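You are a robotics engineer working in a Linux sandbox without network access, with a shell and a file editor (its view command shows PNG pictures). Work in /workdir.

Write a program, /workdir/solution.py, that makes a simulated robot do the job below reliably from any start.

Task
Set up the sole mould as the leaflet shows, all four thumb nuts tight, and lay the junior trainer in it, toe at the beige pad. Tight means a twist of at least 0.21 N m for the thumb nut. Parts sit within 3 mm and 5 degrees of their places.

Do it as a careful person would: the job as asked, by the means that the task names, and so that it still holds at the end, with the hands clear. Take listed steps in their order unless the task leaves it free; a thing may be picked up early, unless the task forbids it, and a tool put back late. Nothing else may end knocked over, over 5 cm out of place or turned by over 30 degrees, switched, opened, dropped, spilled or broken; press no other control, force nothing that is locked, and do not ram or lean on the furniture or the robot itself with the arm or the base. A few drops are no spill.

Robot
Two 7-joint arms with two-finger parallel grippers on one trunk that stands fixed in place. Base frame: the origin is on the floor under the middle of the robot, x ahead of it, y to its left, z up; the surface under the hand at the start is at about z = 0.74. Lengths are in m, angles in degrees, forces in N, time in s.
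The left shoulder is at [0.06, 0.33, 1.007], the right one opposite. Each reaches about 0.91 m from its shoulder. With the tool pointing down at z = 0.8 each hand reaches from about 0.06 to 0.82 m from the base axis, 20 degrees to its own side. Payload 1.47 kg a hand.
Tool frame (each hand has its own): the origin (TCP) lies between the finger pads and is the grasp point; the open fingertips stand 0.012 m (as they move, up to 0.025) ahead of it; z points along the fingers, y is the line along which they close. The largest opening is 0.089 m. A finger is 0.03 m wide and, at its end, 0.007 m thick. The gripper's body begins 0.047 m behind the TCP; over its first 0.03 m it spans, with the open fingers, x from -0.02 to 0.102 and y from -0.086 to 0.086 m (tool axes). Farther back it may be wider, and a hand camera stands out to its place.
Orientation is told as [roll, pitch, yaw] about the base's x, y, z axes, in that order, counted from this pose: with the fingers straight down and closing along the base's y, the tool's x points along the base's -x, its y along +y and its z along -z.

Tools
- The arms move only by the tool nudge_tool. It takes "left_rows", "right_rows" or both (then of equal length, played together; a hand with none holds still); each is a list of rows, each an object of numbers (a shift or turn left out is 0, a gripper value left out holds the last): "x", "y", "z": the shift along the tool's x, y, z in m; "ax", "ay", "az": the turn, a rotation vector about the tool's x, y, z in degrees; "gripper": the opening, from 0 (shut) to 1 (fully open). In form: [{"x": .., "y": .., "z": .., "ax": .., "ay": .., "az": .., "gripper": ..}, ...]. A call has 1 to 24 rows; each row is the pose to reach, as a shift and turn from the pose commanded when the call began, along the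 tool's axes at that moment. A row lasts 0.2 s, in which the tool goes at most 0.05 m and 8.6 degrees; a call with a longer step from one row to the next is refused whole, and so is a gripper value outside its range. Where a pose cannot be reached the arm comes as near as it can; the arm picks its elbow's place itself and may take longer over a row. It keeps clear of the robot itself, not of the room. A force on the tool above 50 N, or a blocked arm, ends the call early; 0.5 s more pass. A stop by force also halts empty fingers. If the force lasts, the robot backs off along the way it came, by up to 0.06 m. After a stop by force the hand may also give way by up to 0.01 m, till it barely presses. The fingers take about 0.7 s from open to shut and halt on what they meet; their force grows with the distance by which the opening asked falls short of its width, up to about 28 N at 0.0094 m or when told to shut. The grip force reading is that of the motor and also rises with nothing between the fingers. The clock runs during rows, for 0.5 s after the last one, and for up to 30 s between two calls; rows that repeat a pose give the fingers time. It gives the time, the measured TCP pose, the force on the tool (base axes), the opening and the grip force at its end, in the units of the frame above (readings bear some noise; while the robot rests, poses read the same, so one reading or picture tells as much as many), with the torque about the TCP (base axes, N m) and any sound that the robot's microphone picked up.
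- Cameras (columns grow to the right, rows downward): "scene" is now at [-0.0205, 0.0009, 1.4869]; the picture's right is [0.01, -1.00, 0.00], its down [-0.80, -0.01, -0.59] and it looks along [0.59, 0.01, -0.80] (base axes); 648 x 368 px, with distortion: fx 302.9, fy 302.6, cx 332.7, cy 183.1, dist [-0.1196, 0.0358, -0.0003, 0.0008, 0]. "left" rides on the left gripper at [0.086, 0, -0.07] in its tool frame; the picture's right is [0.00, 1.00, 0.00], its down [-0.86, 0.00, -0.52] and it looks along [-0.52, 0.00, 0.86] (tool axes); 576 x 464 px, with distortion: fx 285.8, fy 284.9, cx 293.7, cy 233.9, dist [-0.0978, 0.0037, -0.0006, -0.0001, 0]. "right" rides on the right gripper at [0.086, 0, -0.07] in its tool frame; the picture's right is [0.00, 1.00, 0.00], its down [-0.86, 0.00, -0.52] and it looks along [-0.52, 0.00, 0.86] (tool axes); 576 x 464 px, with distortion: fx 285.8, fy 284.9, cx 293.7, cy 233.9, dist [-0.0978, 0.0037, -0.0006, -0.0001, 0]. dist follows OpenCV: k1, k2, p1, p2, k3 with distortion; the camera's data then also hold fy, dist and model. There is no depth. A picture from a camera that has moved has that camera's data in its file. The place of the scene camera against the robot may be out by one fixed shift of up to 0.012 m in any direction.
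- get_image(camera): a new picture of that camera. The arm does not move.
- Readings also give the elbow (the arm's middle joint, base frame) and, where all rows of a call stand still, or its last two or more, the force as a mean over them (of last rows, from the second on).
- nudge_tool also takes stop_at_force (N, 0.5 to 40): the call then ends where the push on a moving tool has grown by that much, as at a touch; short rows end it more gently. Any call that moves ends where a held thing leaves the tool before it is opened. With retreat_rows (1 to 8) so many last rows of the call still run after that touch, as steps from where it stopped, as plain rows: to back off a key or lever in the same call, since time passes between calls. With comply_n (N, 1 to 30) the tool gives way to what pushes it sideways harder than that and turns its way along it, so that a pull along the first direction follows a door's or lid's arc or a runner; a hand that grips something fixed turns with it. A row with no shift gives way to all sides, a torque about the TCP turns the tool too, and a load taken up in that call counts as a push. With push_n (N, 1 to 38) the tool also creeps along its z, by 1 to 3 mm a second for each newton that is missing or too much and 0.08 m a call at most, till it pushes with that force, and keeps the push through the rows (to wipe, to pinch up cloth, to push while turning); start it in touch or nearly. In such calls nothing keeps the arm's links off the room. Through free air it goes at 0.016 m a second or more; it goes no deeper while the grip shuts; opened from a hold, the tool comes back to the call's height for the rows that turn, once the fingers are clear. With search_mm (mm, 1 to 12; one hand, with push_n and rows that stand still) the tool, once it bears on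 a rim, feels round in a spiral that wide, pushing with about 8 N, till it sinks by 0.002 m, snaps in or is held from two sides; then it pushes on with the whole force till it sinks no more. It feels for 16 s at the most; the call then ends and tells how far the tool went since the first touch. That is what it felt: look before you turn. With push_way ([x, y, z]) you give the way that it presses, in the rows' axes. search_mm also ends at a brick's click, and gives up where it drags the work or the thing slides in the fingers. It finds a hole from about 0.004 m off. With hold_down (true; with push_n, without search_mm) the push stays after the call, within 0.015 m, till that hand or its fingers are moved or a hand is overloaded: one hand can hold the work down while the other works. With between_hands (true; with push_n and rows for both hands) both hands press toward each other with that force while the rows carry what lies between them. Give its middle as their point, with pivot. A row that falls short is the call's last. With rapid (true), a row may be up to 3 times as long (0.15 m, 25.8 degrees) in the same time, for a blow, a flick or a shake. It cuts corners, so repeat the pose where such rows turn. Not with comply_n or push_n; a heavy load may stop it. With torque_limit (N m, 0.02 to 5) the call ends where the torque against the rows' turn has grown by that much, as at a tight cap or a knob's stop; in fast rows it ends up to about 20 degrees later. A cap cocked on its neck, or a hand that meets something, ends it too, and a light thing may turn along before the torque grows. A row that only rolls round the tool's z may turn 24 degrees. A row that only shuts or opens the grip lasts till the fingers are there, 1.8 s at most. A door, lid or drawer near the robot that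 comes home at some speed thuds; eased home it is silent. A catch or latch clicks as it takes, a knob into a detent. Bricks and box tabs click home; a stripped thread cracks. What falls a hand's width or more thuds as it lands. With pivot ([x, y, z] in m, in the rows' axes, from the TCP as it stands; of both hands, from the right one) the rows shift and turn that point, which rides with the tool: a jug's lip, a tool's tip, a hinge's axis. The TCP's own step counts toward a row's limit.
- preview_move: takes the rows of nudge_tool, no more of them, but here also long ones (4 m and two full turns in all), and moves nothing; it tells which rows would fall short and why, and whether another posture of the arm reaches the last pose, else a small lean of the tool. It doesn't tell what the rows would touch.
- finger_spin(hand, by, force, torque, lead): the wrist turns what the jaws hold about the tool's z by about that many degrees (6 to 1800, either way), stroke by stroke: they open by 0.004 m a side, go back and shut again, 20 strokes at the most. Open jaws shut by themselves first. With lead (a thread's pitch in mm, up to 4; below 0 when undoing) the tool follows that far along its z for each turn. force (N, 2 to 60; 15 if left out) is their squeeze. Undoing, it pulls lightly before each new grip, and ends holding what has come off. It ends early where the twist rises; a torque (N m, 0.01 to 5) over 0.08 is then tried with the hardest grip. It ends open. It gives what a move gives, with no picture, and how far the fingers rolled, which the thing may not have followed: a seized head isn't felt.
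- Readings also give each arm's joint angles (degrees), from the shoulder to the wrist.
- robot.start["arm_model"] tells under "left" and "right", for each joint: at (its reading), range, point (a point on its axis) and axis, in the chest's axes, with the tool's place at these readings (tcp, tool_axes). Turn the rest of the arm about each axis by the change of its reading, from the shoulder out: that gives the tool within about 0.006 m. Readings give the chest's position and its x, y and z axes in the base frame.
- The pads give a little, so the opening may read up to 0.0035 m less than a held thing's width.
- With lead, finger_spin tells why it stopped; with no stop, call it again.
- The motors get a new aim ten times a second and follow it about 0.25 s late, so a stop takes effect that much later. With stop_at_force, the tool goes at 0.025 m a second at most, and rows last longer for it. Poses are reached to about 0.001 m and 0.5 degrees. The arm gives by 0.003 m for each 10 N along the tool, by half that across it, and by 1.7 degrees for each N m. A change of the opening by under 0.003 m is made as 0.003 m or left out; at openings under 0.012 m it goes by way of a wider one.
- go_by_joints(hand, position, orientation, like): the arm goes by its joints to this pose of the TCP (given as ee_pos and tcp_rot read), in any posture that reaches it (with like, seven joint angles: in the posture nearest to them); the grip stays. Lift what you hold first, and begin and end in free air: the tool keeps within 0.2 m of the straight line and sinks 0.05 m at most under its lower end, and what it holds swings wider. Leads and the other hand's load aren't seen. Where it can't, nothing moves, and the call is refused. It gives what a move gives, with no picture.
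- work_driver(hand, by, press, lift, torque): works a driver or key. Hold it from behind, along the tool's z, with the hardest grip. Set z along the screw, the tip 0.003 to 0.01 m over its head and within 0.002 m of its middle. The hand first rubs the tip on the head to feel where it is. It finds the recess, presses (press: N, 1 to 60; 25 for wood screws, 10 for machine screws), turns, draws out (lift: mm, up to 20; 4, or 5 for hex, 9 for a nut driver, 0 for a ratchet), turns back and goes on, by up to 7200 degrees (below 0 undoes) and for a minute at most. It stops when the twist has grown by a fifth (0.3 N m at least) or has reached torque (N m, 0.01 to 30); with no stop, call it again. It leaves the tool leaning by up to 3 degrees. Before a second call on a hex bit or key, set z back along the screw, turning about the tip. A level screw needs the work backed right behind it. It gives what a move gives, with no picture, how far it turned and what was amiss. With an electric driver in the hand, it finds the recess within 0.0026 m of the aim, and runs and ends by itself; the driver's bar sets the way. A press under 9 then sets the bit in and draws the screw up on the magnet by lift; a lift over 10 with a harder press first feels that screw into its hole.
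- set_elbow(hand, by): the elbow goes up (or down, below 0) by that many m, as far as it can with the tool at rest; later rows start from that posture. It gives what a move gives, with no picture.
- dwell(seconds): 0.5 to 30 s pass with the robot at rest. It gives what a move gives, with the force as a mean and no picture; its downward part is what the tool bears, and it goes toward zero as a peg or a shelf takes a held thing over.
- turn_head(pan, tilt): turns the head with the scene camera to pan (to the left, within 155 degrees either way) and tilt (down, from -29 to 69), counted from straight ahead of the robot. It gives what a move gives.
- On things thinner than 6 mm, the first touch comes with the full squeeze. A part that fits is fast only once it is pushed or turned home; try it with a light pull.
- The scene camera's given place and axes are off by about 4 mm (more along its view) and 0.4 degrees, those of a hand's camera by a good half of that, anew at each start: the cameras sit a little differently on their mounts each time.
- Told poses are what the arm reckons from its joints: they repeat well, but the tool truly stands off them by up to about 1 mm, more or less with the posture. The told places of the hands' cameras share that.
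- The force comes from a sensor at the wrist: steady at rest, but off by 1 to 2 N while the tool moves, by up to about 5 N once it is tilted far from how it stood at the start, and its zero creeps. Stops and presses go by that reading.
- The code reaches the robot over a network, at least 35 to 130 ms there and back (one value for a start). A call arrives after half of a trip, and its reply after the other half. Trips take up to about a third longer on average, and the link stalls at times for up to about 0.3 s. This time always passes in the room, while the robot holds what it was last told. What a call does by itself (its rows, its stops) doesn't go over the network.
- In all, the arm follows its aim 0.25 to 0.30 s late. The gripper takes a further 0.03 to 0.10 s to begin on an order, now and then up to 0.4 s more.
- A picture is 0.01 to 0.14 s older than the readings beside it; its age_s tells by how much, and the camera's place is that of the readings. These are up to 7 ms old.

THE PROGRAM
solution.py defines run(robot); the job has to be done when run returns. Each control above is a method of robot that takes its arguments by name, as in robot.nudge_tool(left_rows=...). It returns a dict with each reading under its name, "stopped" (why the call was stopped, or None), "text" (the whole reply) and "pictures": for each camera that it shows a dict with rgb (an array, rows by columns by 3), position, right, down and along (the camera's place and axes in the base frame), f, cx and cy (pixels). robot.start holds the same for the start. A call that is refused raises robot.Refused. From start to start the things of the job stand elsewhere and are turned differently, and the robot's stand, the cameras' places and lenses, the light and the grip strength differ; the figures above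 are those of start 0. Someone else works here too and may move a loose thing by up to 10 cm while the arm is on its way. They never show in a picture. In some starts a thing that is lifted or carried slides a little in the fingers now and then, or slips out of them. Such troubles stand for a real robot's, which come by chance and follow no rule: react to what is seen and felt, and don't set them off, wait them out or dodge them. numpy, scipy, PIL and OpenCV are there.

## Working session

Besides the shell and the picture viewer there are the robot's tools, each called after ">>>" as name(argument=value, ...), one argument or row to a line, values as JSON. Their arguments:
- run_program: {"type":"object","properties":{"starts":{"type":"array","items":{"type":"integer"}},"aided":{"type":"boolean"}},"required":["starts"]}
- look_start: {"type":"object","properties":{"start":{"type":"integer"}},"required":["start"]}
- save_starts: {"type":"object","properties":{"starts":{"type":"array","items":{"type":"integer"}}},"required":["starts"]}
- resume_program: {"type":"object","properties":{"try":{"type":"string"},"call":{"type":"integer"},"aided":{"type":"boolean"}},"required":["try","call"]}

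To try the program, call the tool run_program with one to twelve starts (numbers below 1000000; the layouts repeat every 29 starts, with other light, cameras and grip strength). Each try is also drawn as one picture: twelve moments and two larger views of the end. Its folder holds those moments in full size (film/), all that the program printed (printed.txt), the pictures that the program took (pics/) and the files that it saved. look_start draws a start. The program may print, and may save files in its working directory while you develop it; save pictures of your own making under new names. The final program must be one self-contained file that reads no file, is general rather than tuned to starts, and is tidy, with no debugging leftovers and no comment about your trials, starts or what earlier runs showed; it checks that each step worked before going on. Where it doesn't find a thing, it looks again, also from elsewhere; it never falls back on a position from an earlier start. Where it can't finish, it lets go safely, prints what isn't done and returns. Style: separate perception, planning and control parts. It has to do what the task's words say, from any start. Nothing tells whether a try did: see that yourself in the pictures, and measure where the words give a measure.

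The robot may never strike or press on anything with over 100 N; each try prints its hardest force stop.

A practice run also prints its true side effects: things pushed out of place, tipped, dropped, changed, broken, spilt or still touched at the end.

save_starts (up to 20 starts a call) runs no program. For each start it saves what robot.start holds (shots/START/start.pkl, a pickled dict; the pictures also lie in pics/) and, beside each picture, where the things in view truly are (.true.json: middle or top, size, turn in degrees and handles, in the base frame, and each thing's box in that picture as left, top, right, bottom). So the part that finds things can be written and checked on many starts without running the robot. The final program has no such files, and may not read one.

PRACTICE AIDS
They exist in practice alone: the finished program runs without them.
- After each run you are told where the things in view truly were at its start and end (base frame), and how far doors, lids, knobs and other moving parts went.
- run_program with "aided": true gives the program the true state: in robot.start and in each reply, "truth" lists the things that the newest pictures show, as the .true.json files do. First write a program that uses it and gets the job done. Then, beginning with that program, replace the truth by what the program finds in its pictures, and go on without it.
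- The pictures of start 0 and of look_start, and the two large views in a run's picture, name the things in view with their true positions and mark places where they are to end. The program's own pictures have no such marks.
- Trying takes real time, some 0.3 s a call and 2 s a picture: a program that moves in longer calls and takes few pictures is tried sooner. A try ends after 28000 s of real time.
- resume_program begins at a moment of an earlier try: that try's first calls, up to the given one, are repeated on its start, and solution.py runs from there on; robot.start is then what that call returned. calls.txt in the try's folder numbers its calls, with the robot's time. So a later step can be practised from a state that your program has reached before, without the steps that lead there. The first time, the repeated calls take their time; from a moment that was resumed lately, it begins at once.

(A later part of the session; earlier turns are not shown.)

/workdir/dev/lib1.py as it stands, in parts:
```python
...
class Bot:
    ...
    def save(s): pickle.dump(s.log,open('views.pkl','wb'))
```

View /workdir/tmp/a252.png

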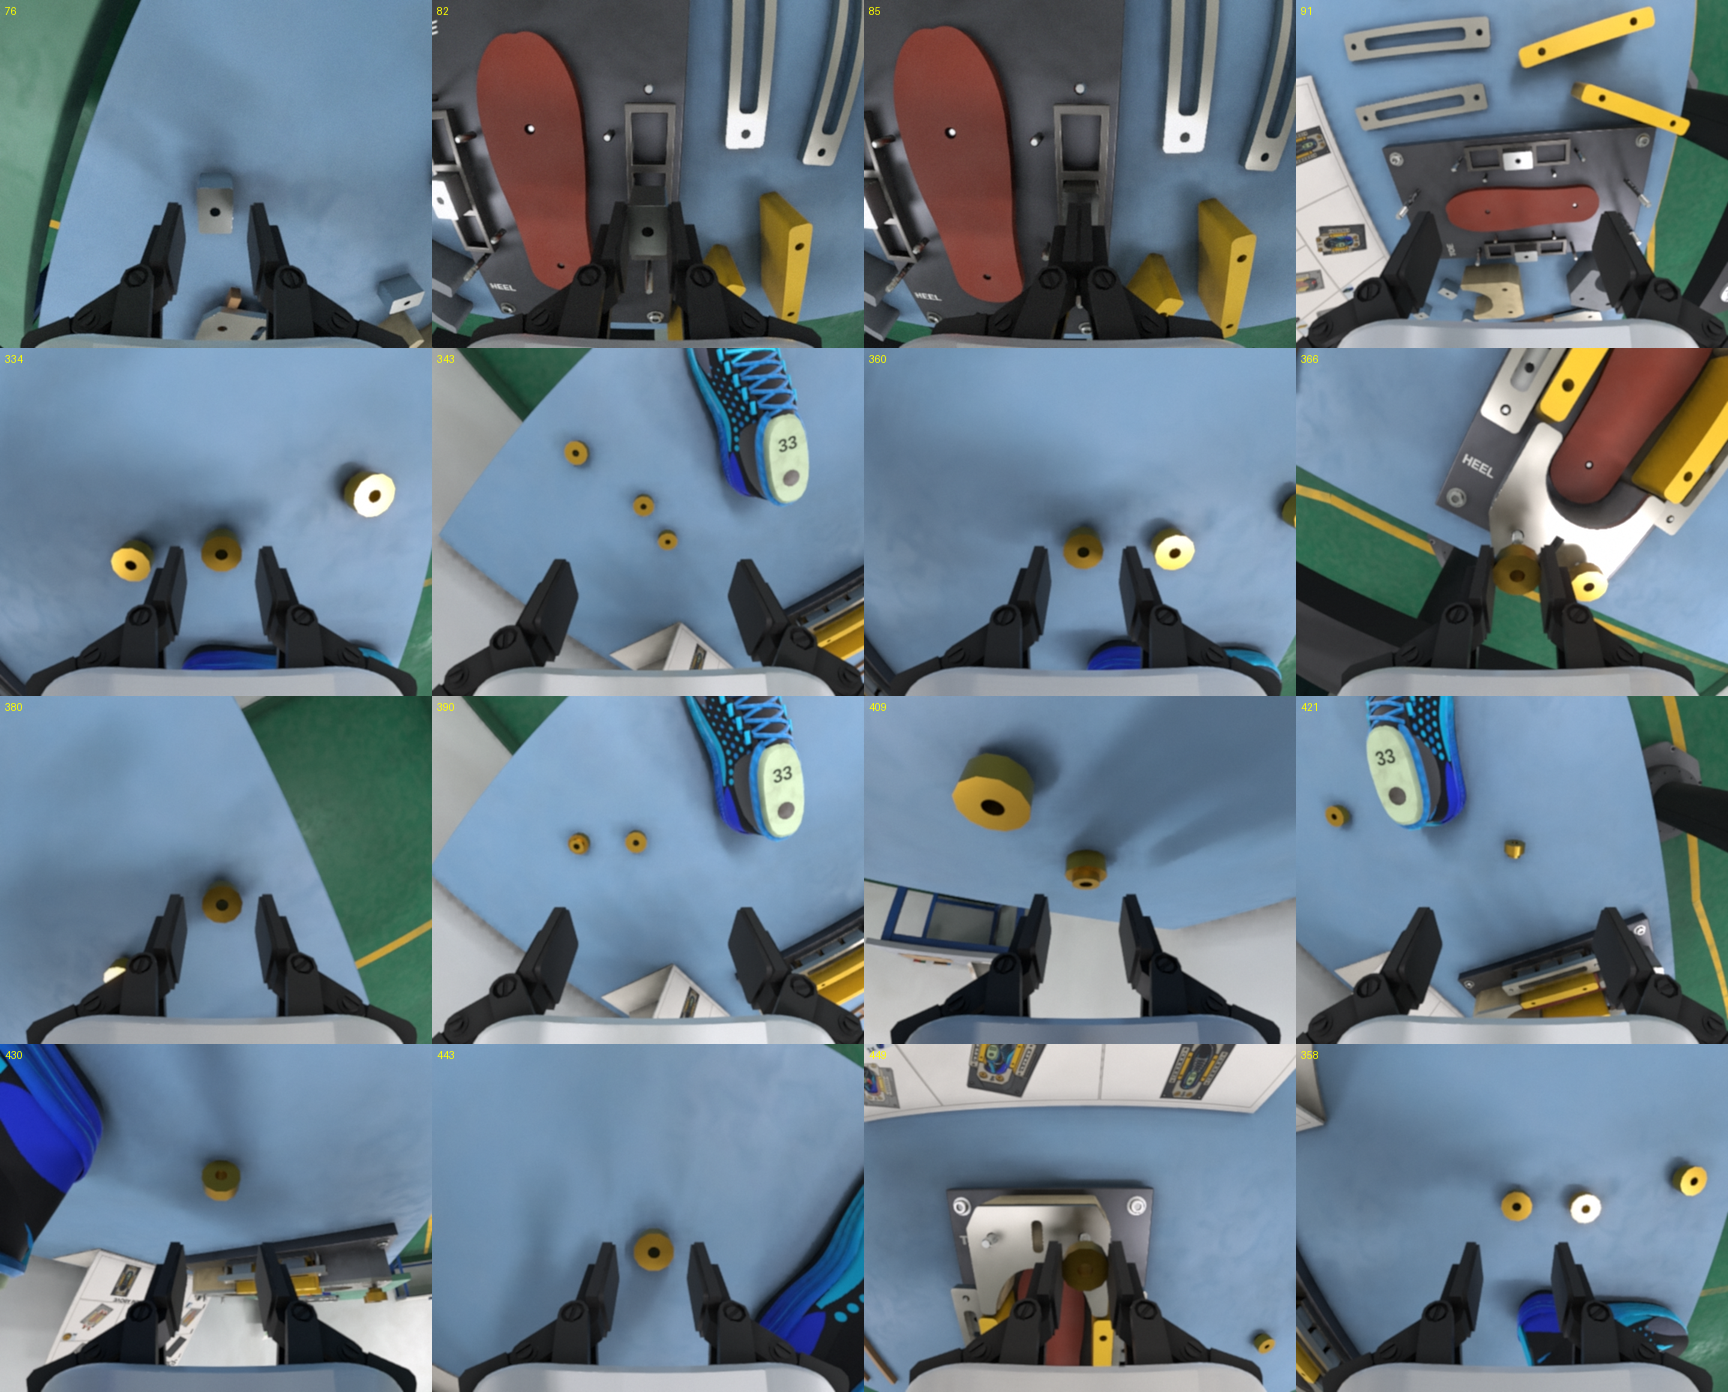

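View /workdir/tmp/b.png

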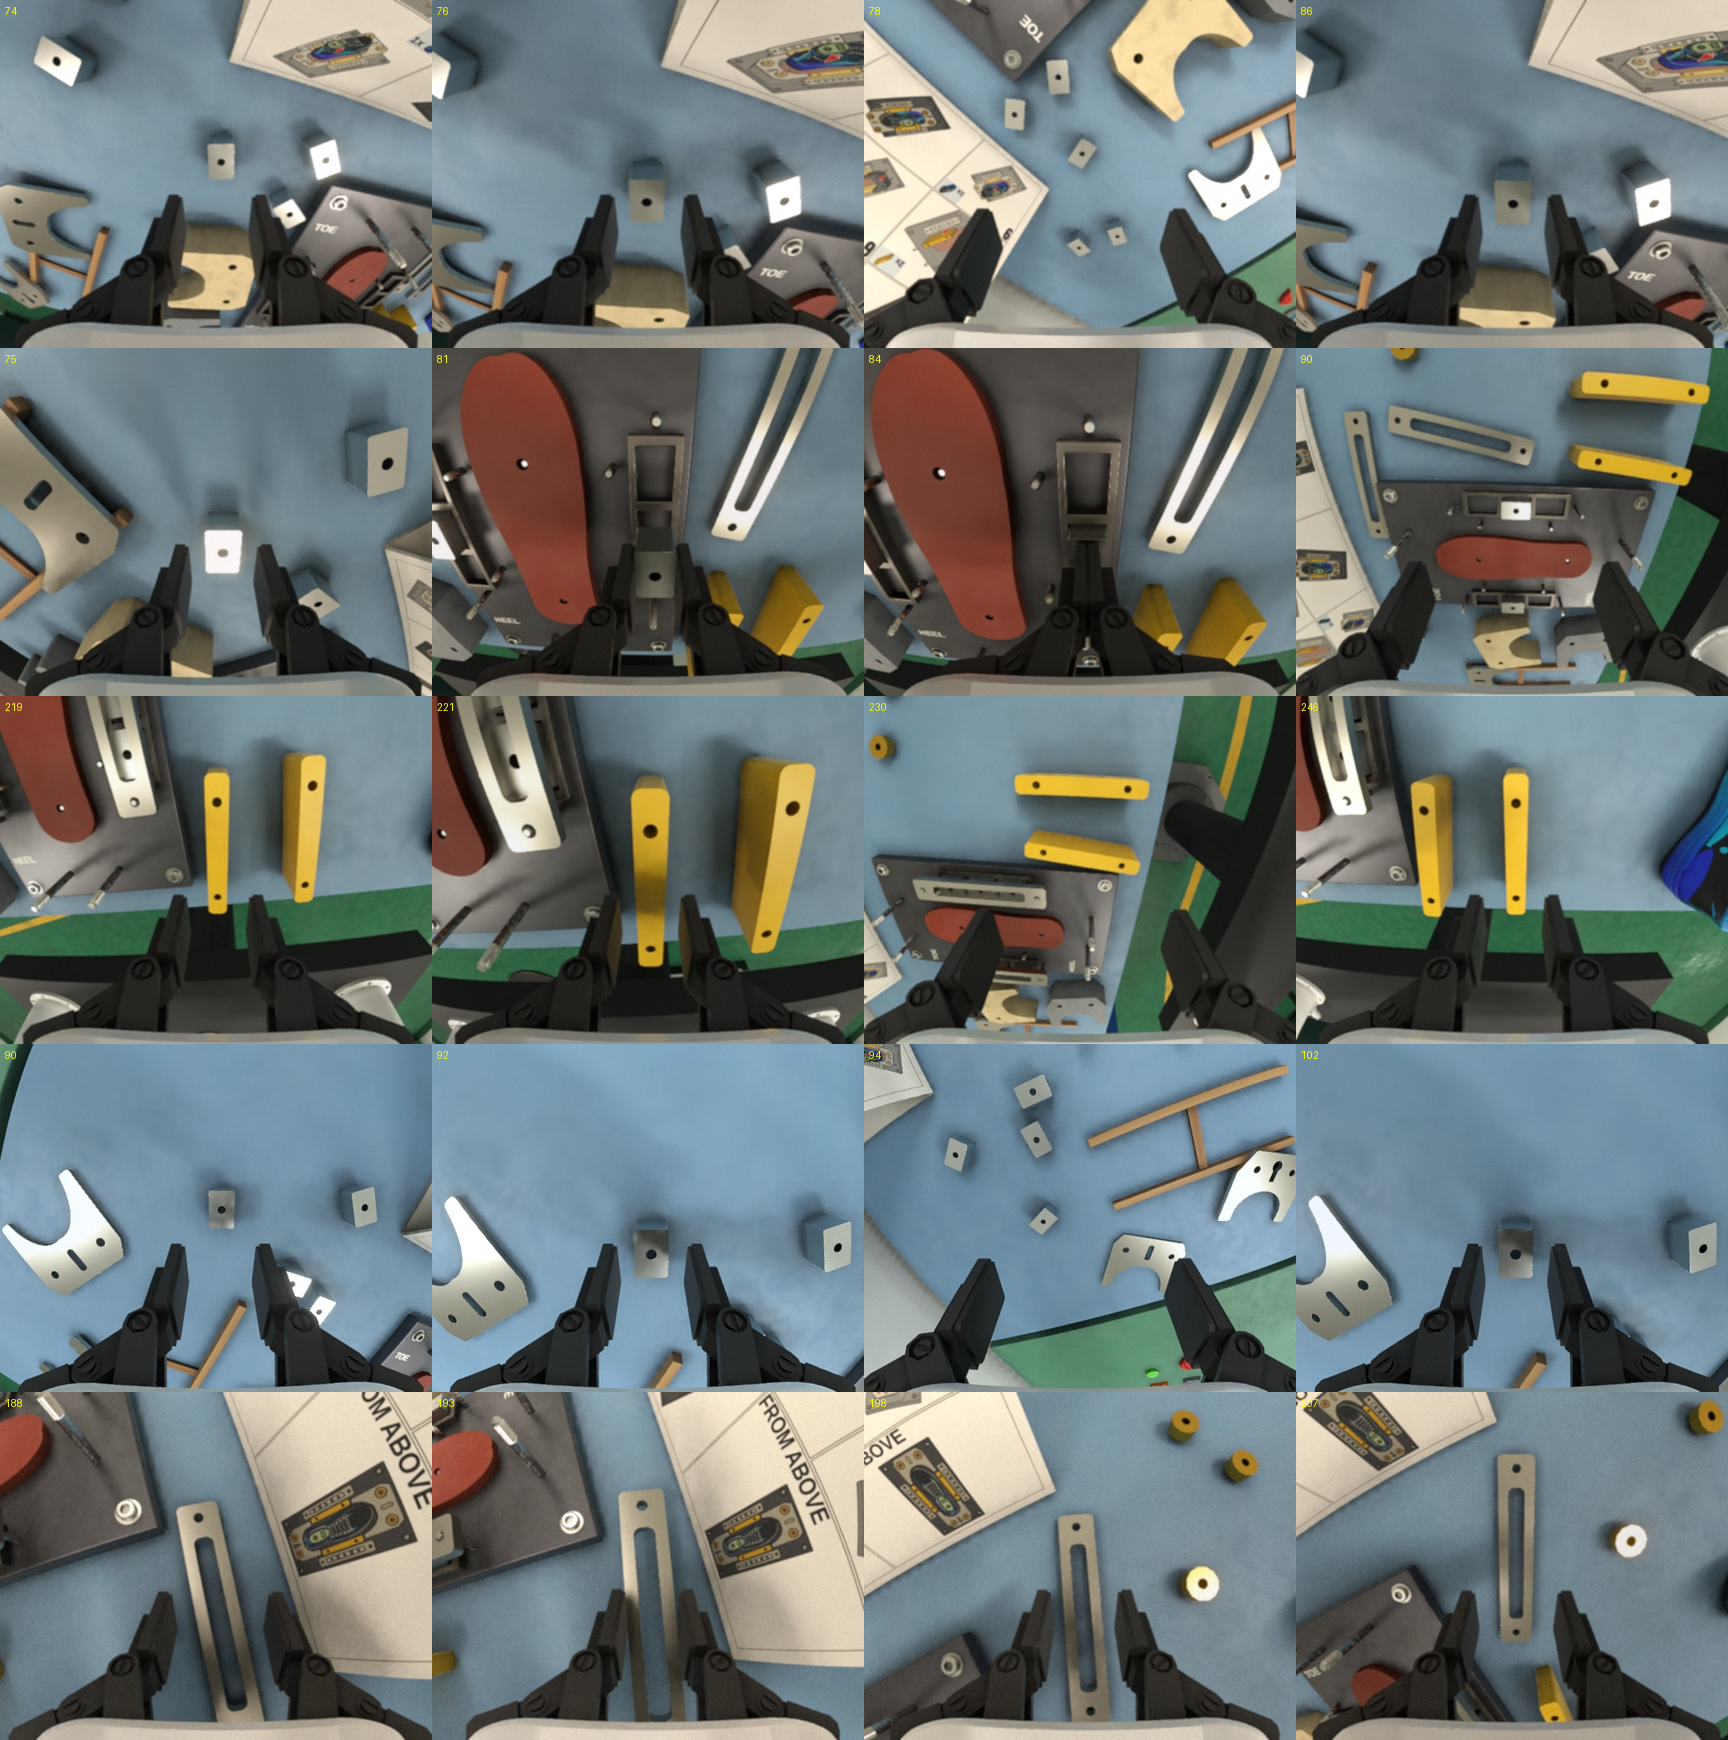

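```bash
cd /workdir; ls runs/041_start252/film; python3 - <<'E'
import glob,os
from PIL import Image, ImageDraw
rs=sorted(glob.glob('/workdir/runs/041_*'))
W=Image.new('RGB',(4*450,3*362))
for i,r in enumerate(rs):
    fs=sorted((f for f in glob.glob(r+'/pics/*.png')),key=lambda f:int(os.path.basename(f).split('_')[0]))
    im=Image.open(fs[-1]).convert('RGB').resize((450,362),Image.LANCZOS); ImageDraw.Draw(im).text((5,5),r[-3:],fill=(255,255,0))
    W.paste(im,(450*(i%4),362*(i//4)))
W.save('/workdir/tmp/ends.png')
E
grep -nE "open\(|pickle|truth|imwrite|\.save\(|start ?[0-9]{2,}|trial|debug" solution.py | head; python3 -m py_compile solution.py && echo compiled; for r in runs/041_*; do cmp -s solution.py $r/solution.py || echo differs $r; done
```

```text
00_0s.png
01_43s.png
02_119s.png
03_175s.png
04_281s.png
05_389s.png
06_602s.png
07_835s.png
08_1031s.png
09_1207s.png
10_1487s.png
11_1650s.png
238:    trial_turns: tuple = (0,)                   # fine marks need a fit from several turns
389:                 soft=True, swings=True, slack=20, leeway=0.8, trial_turns=(0, 2, -2, 4, -4))
705:                    for yaw in shape.trial_turns)
compiled
```

View /workdir/tmp/ends.png

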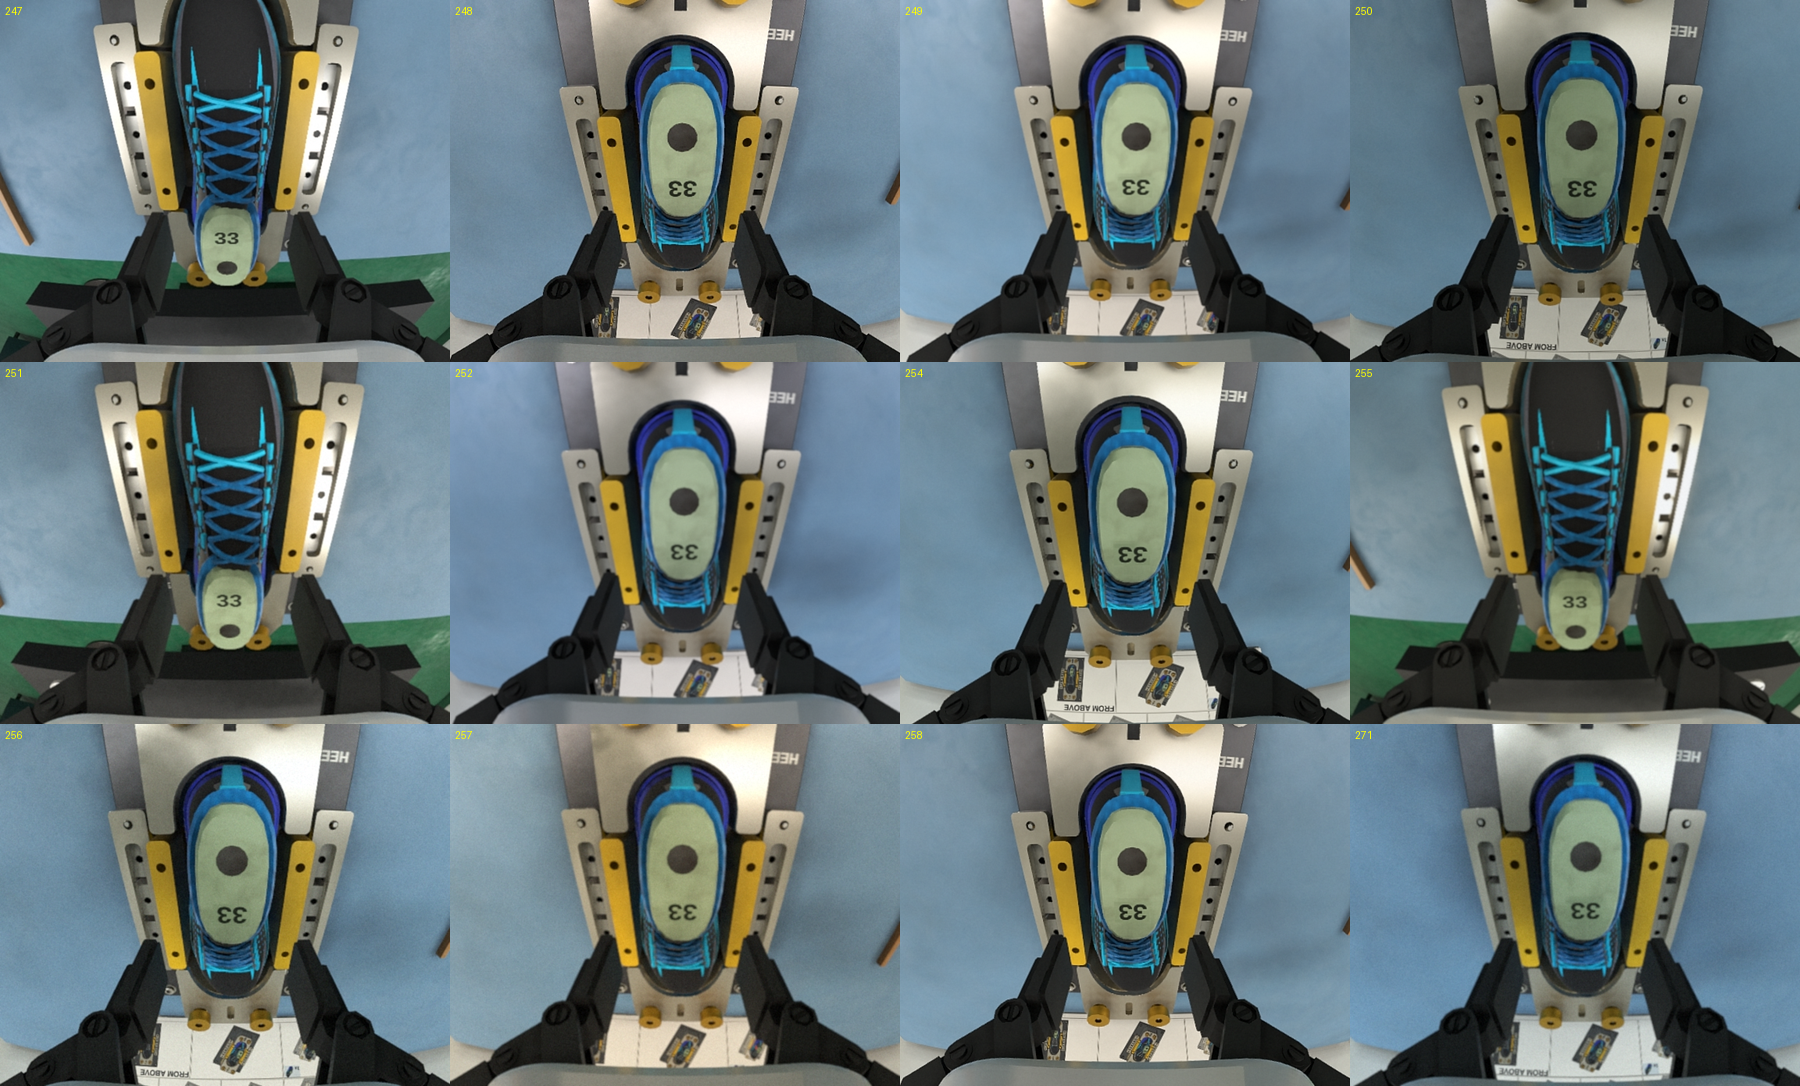

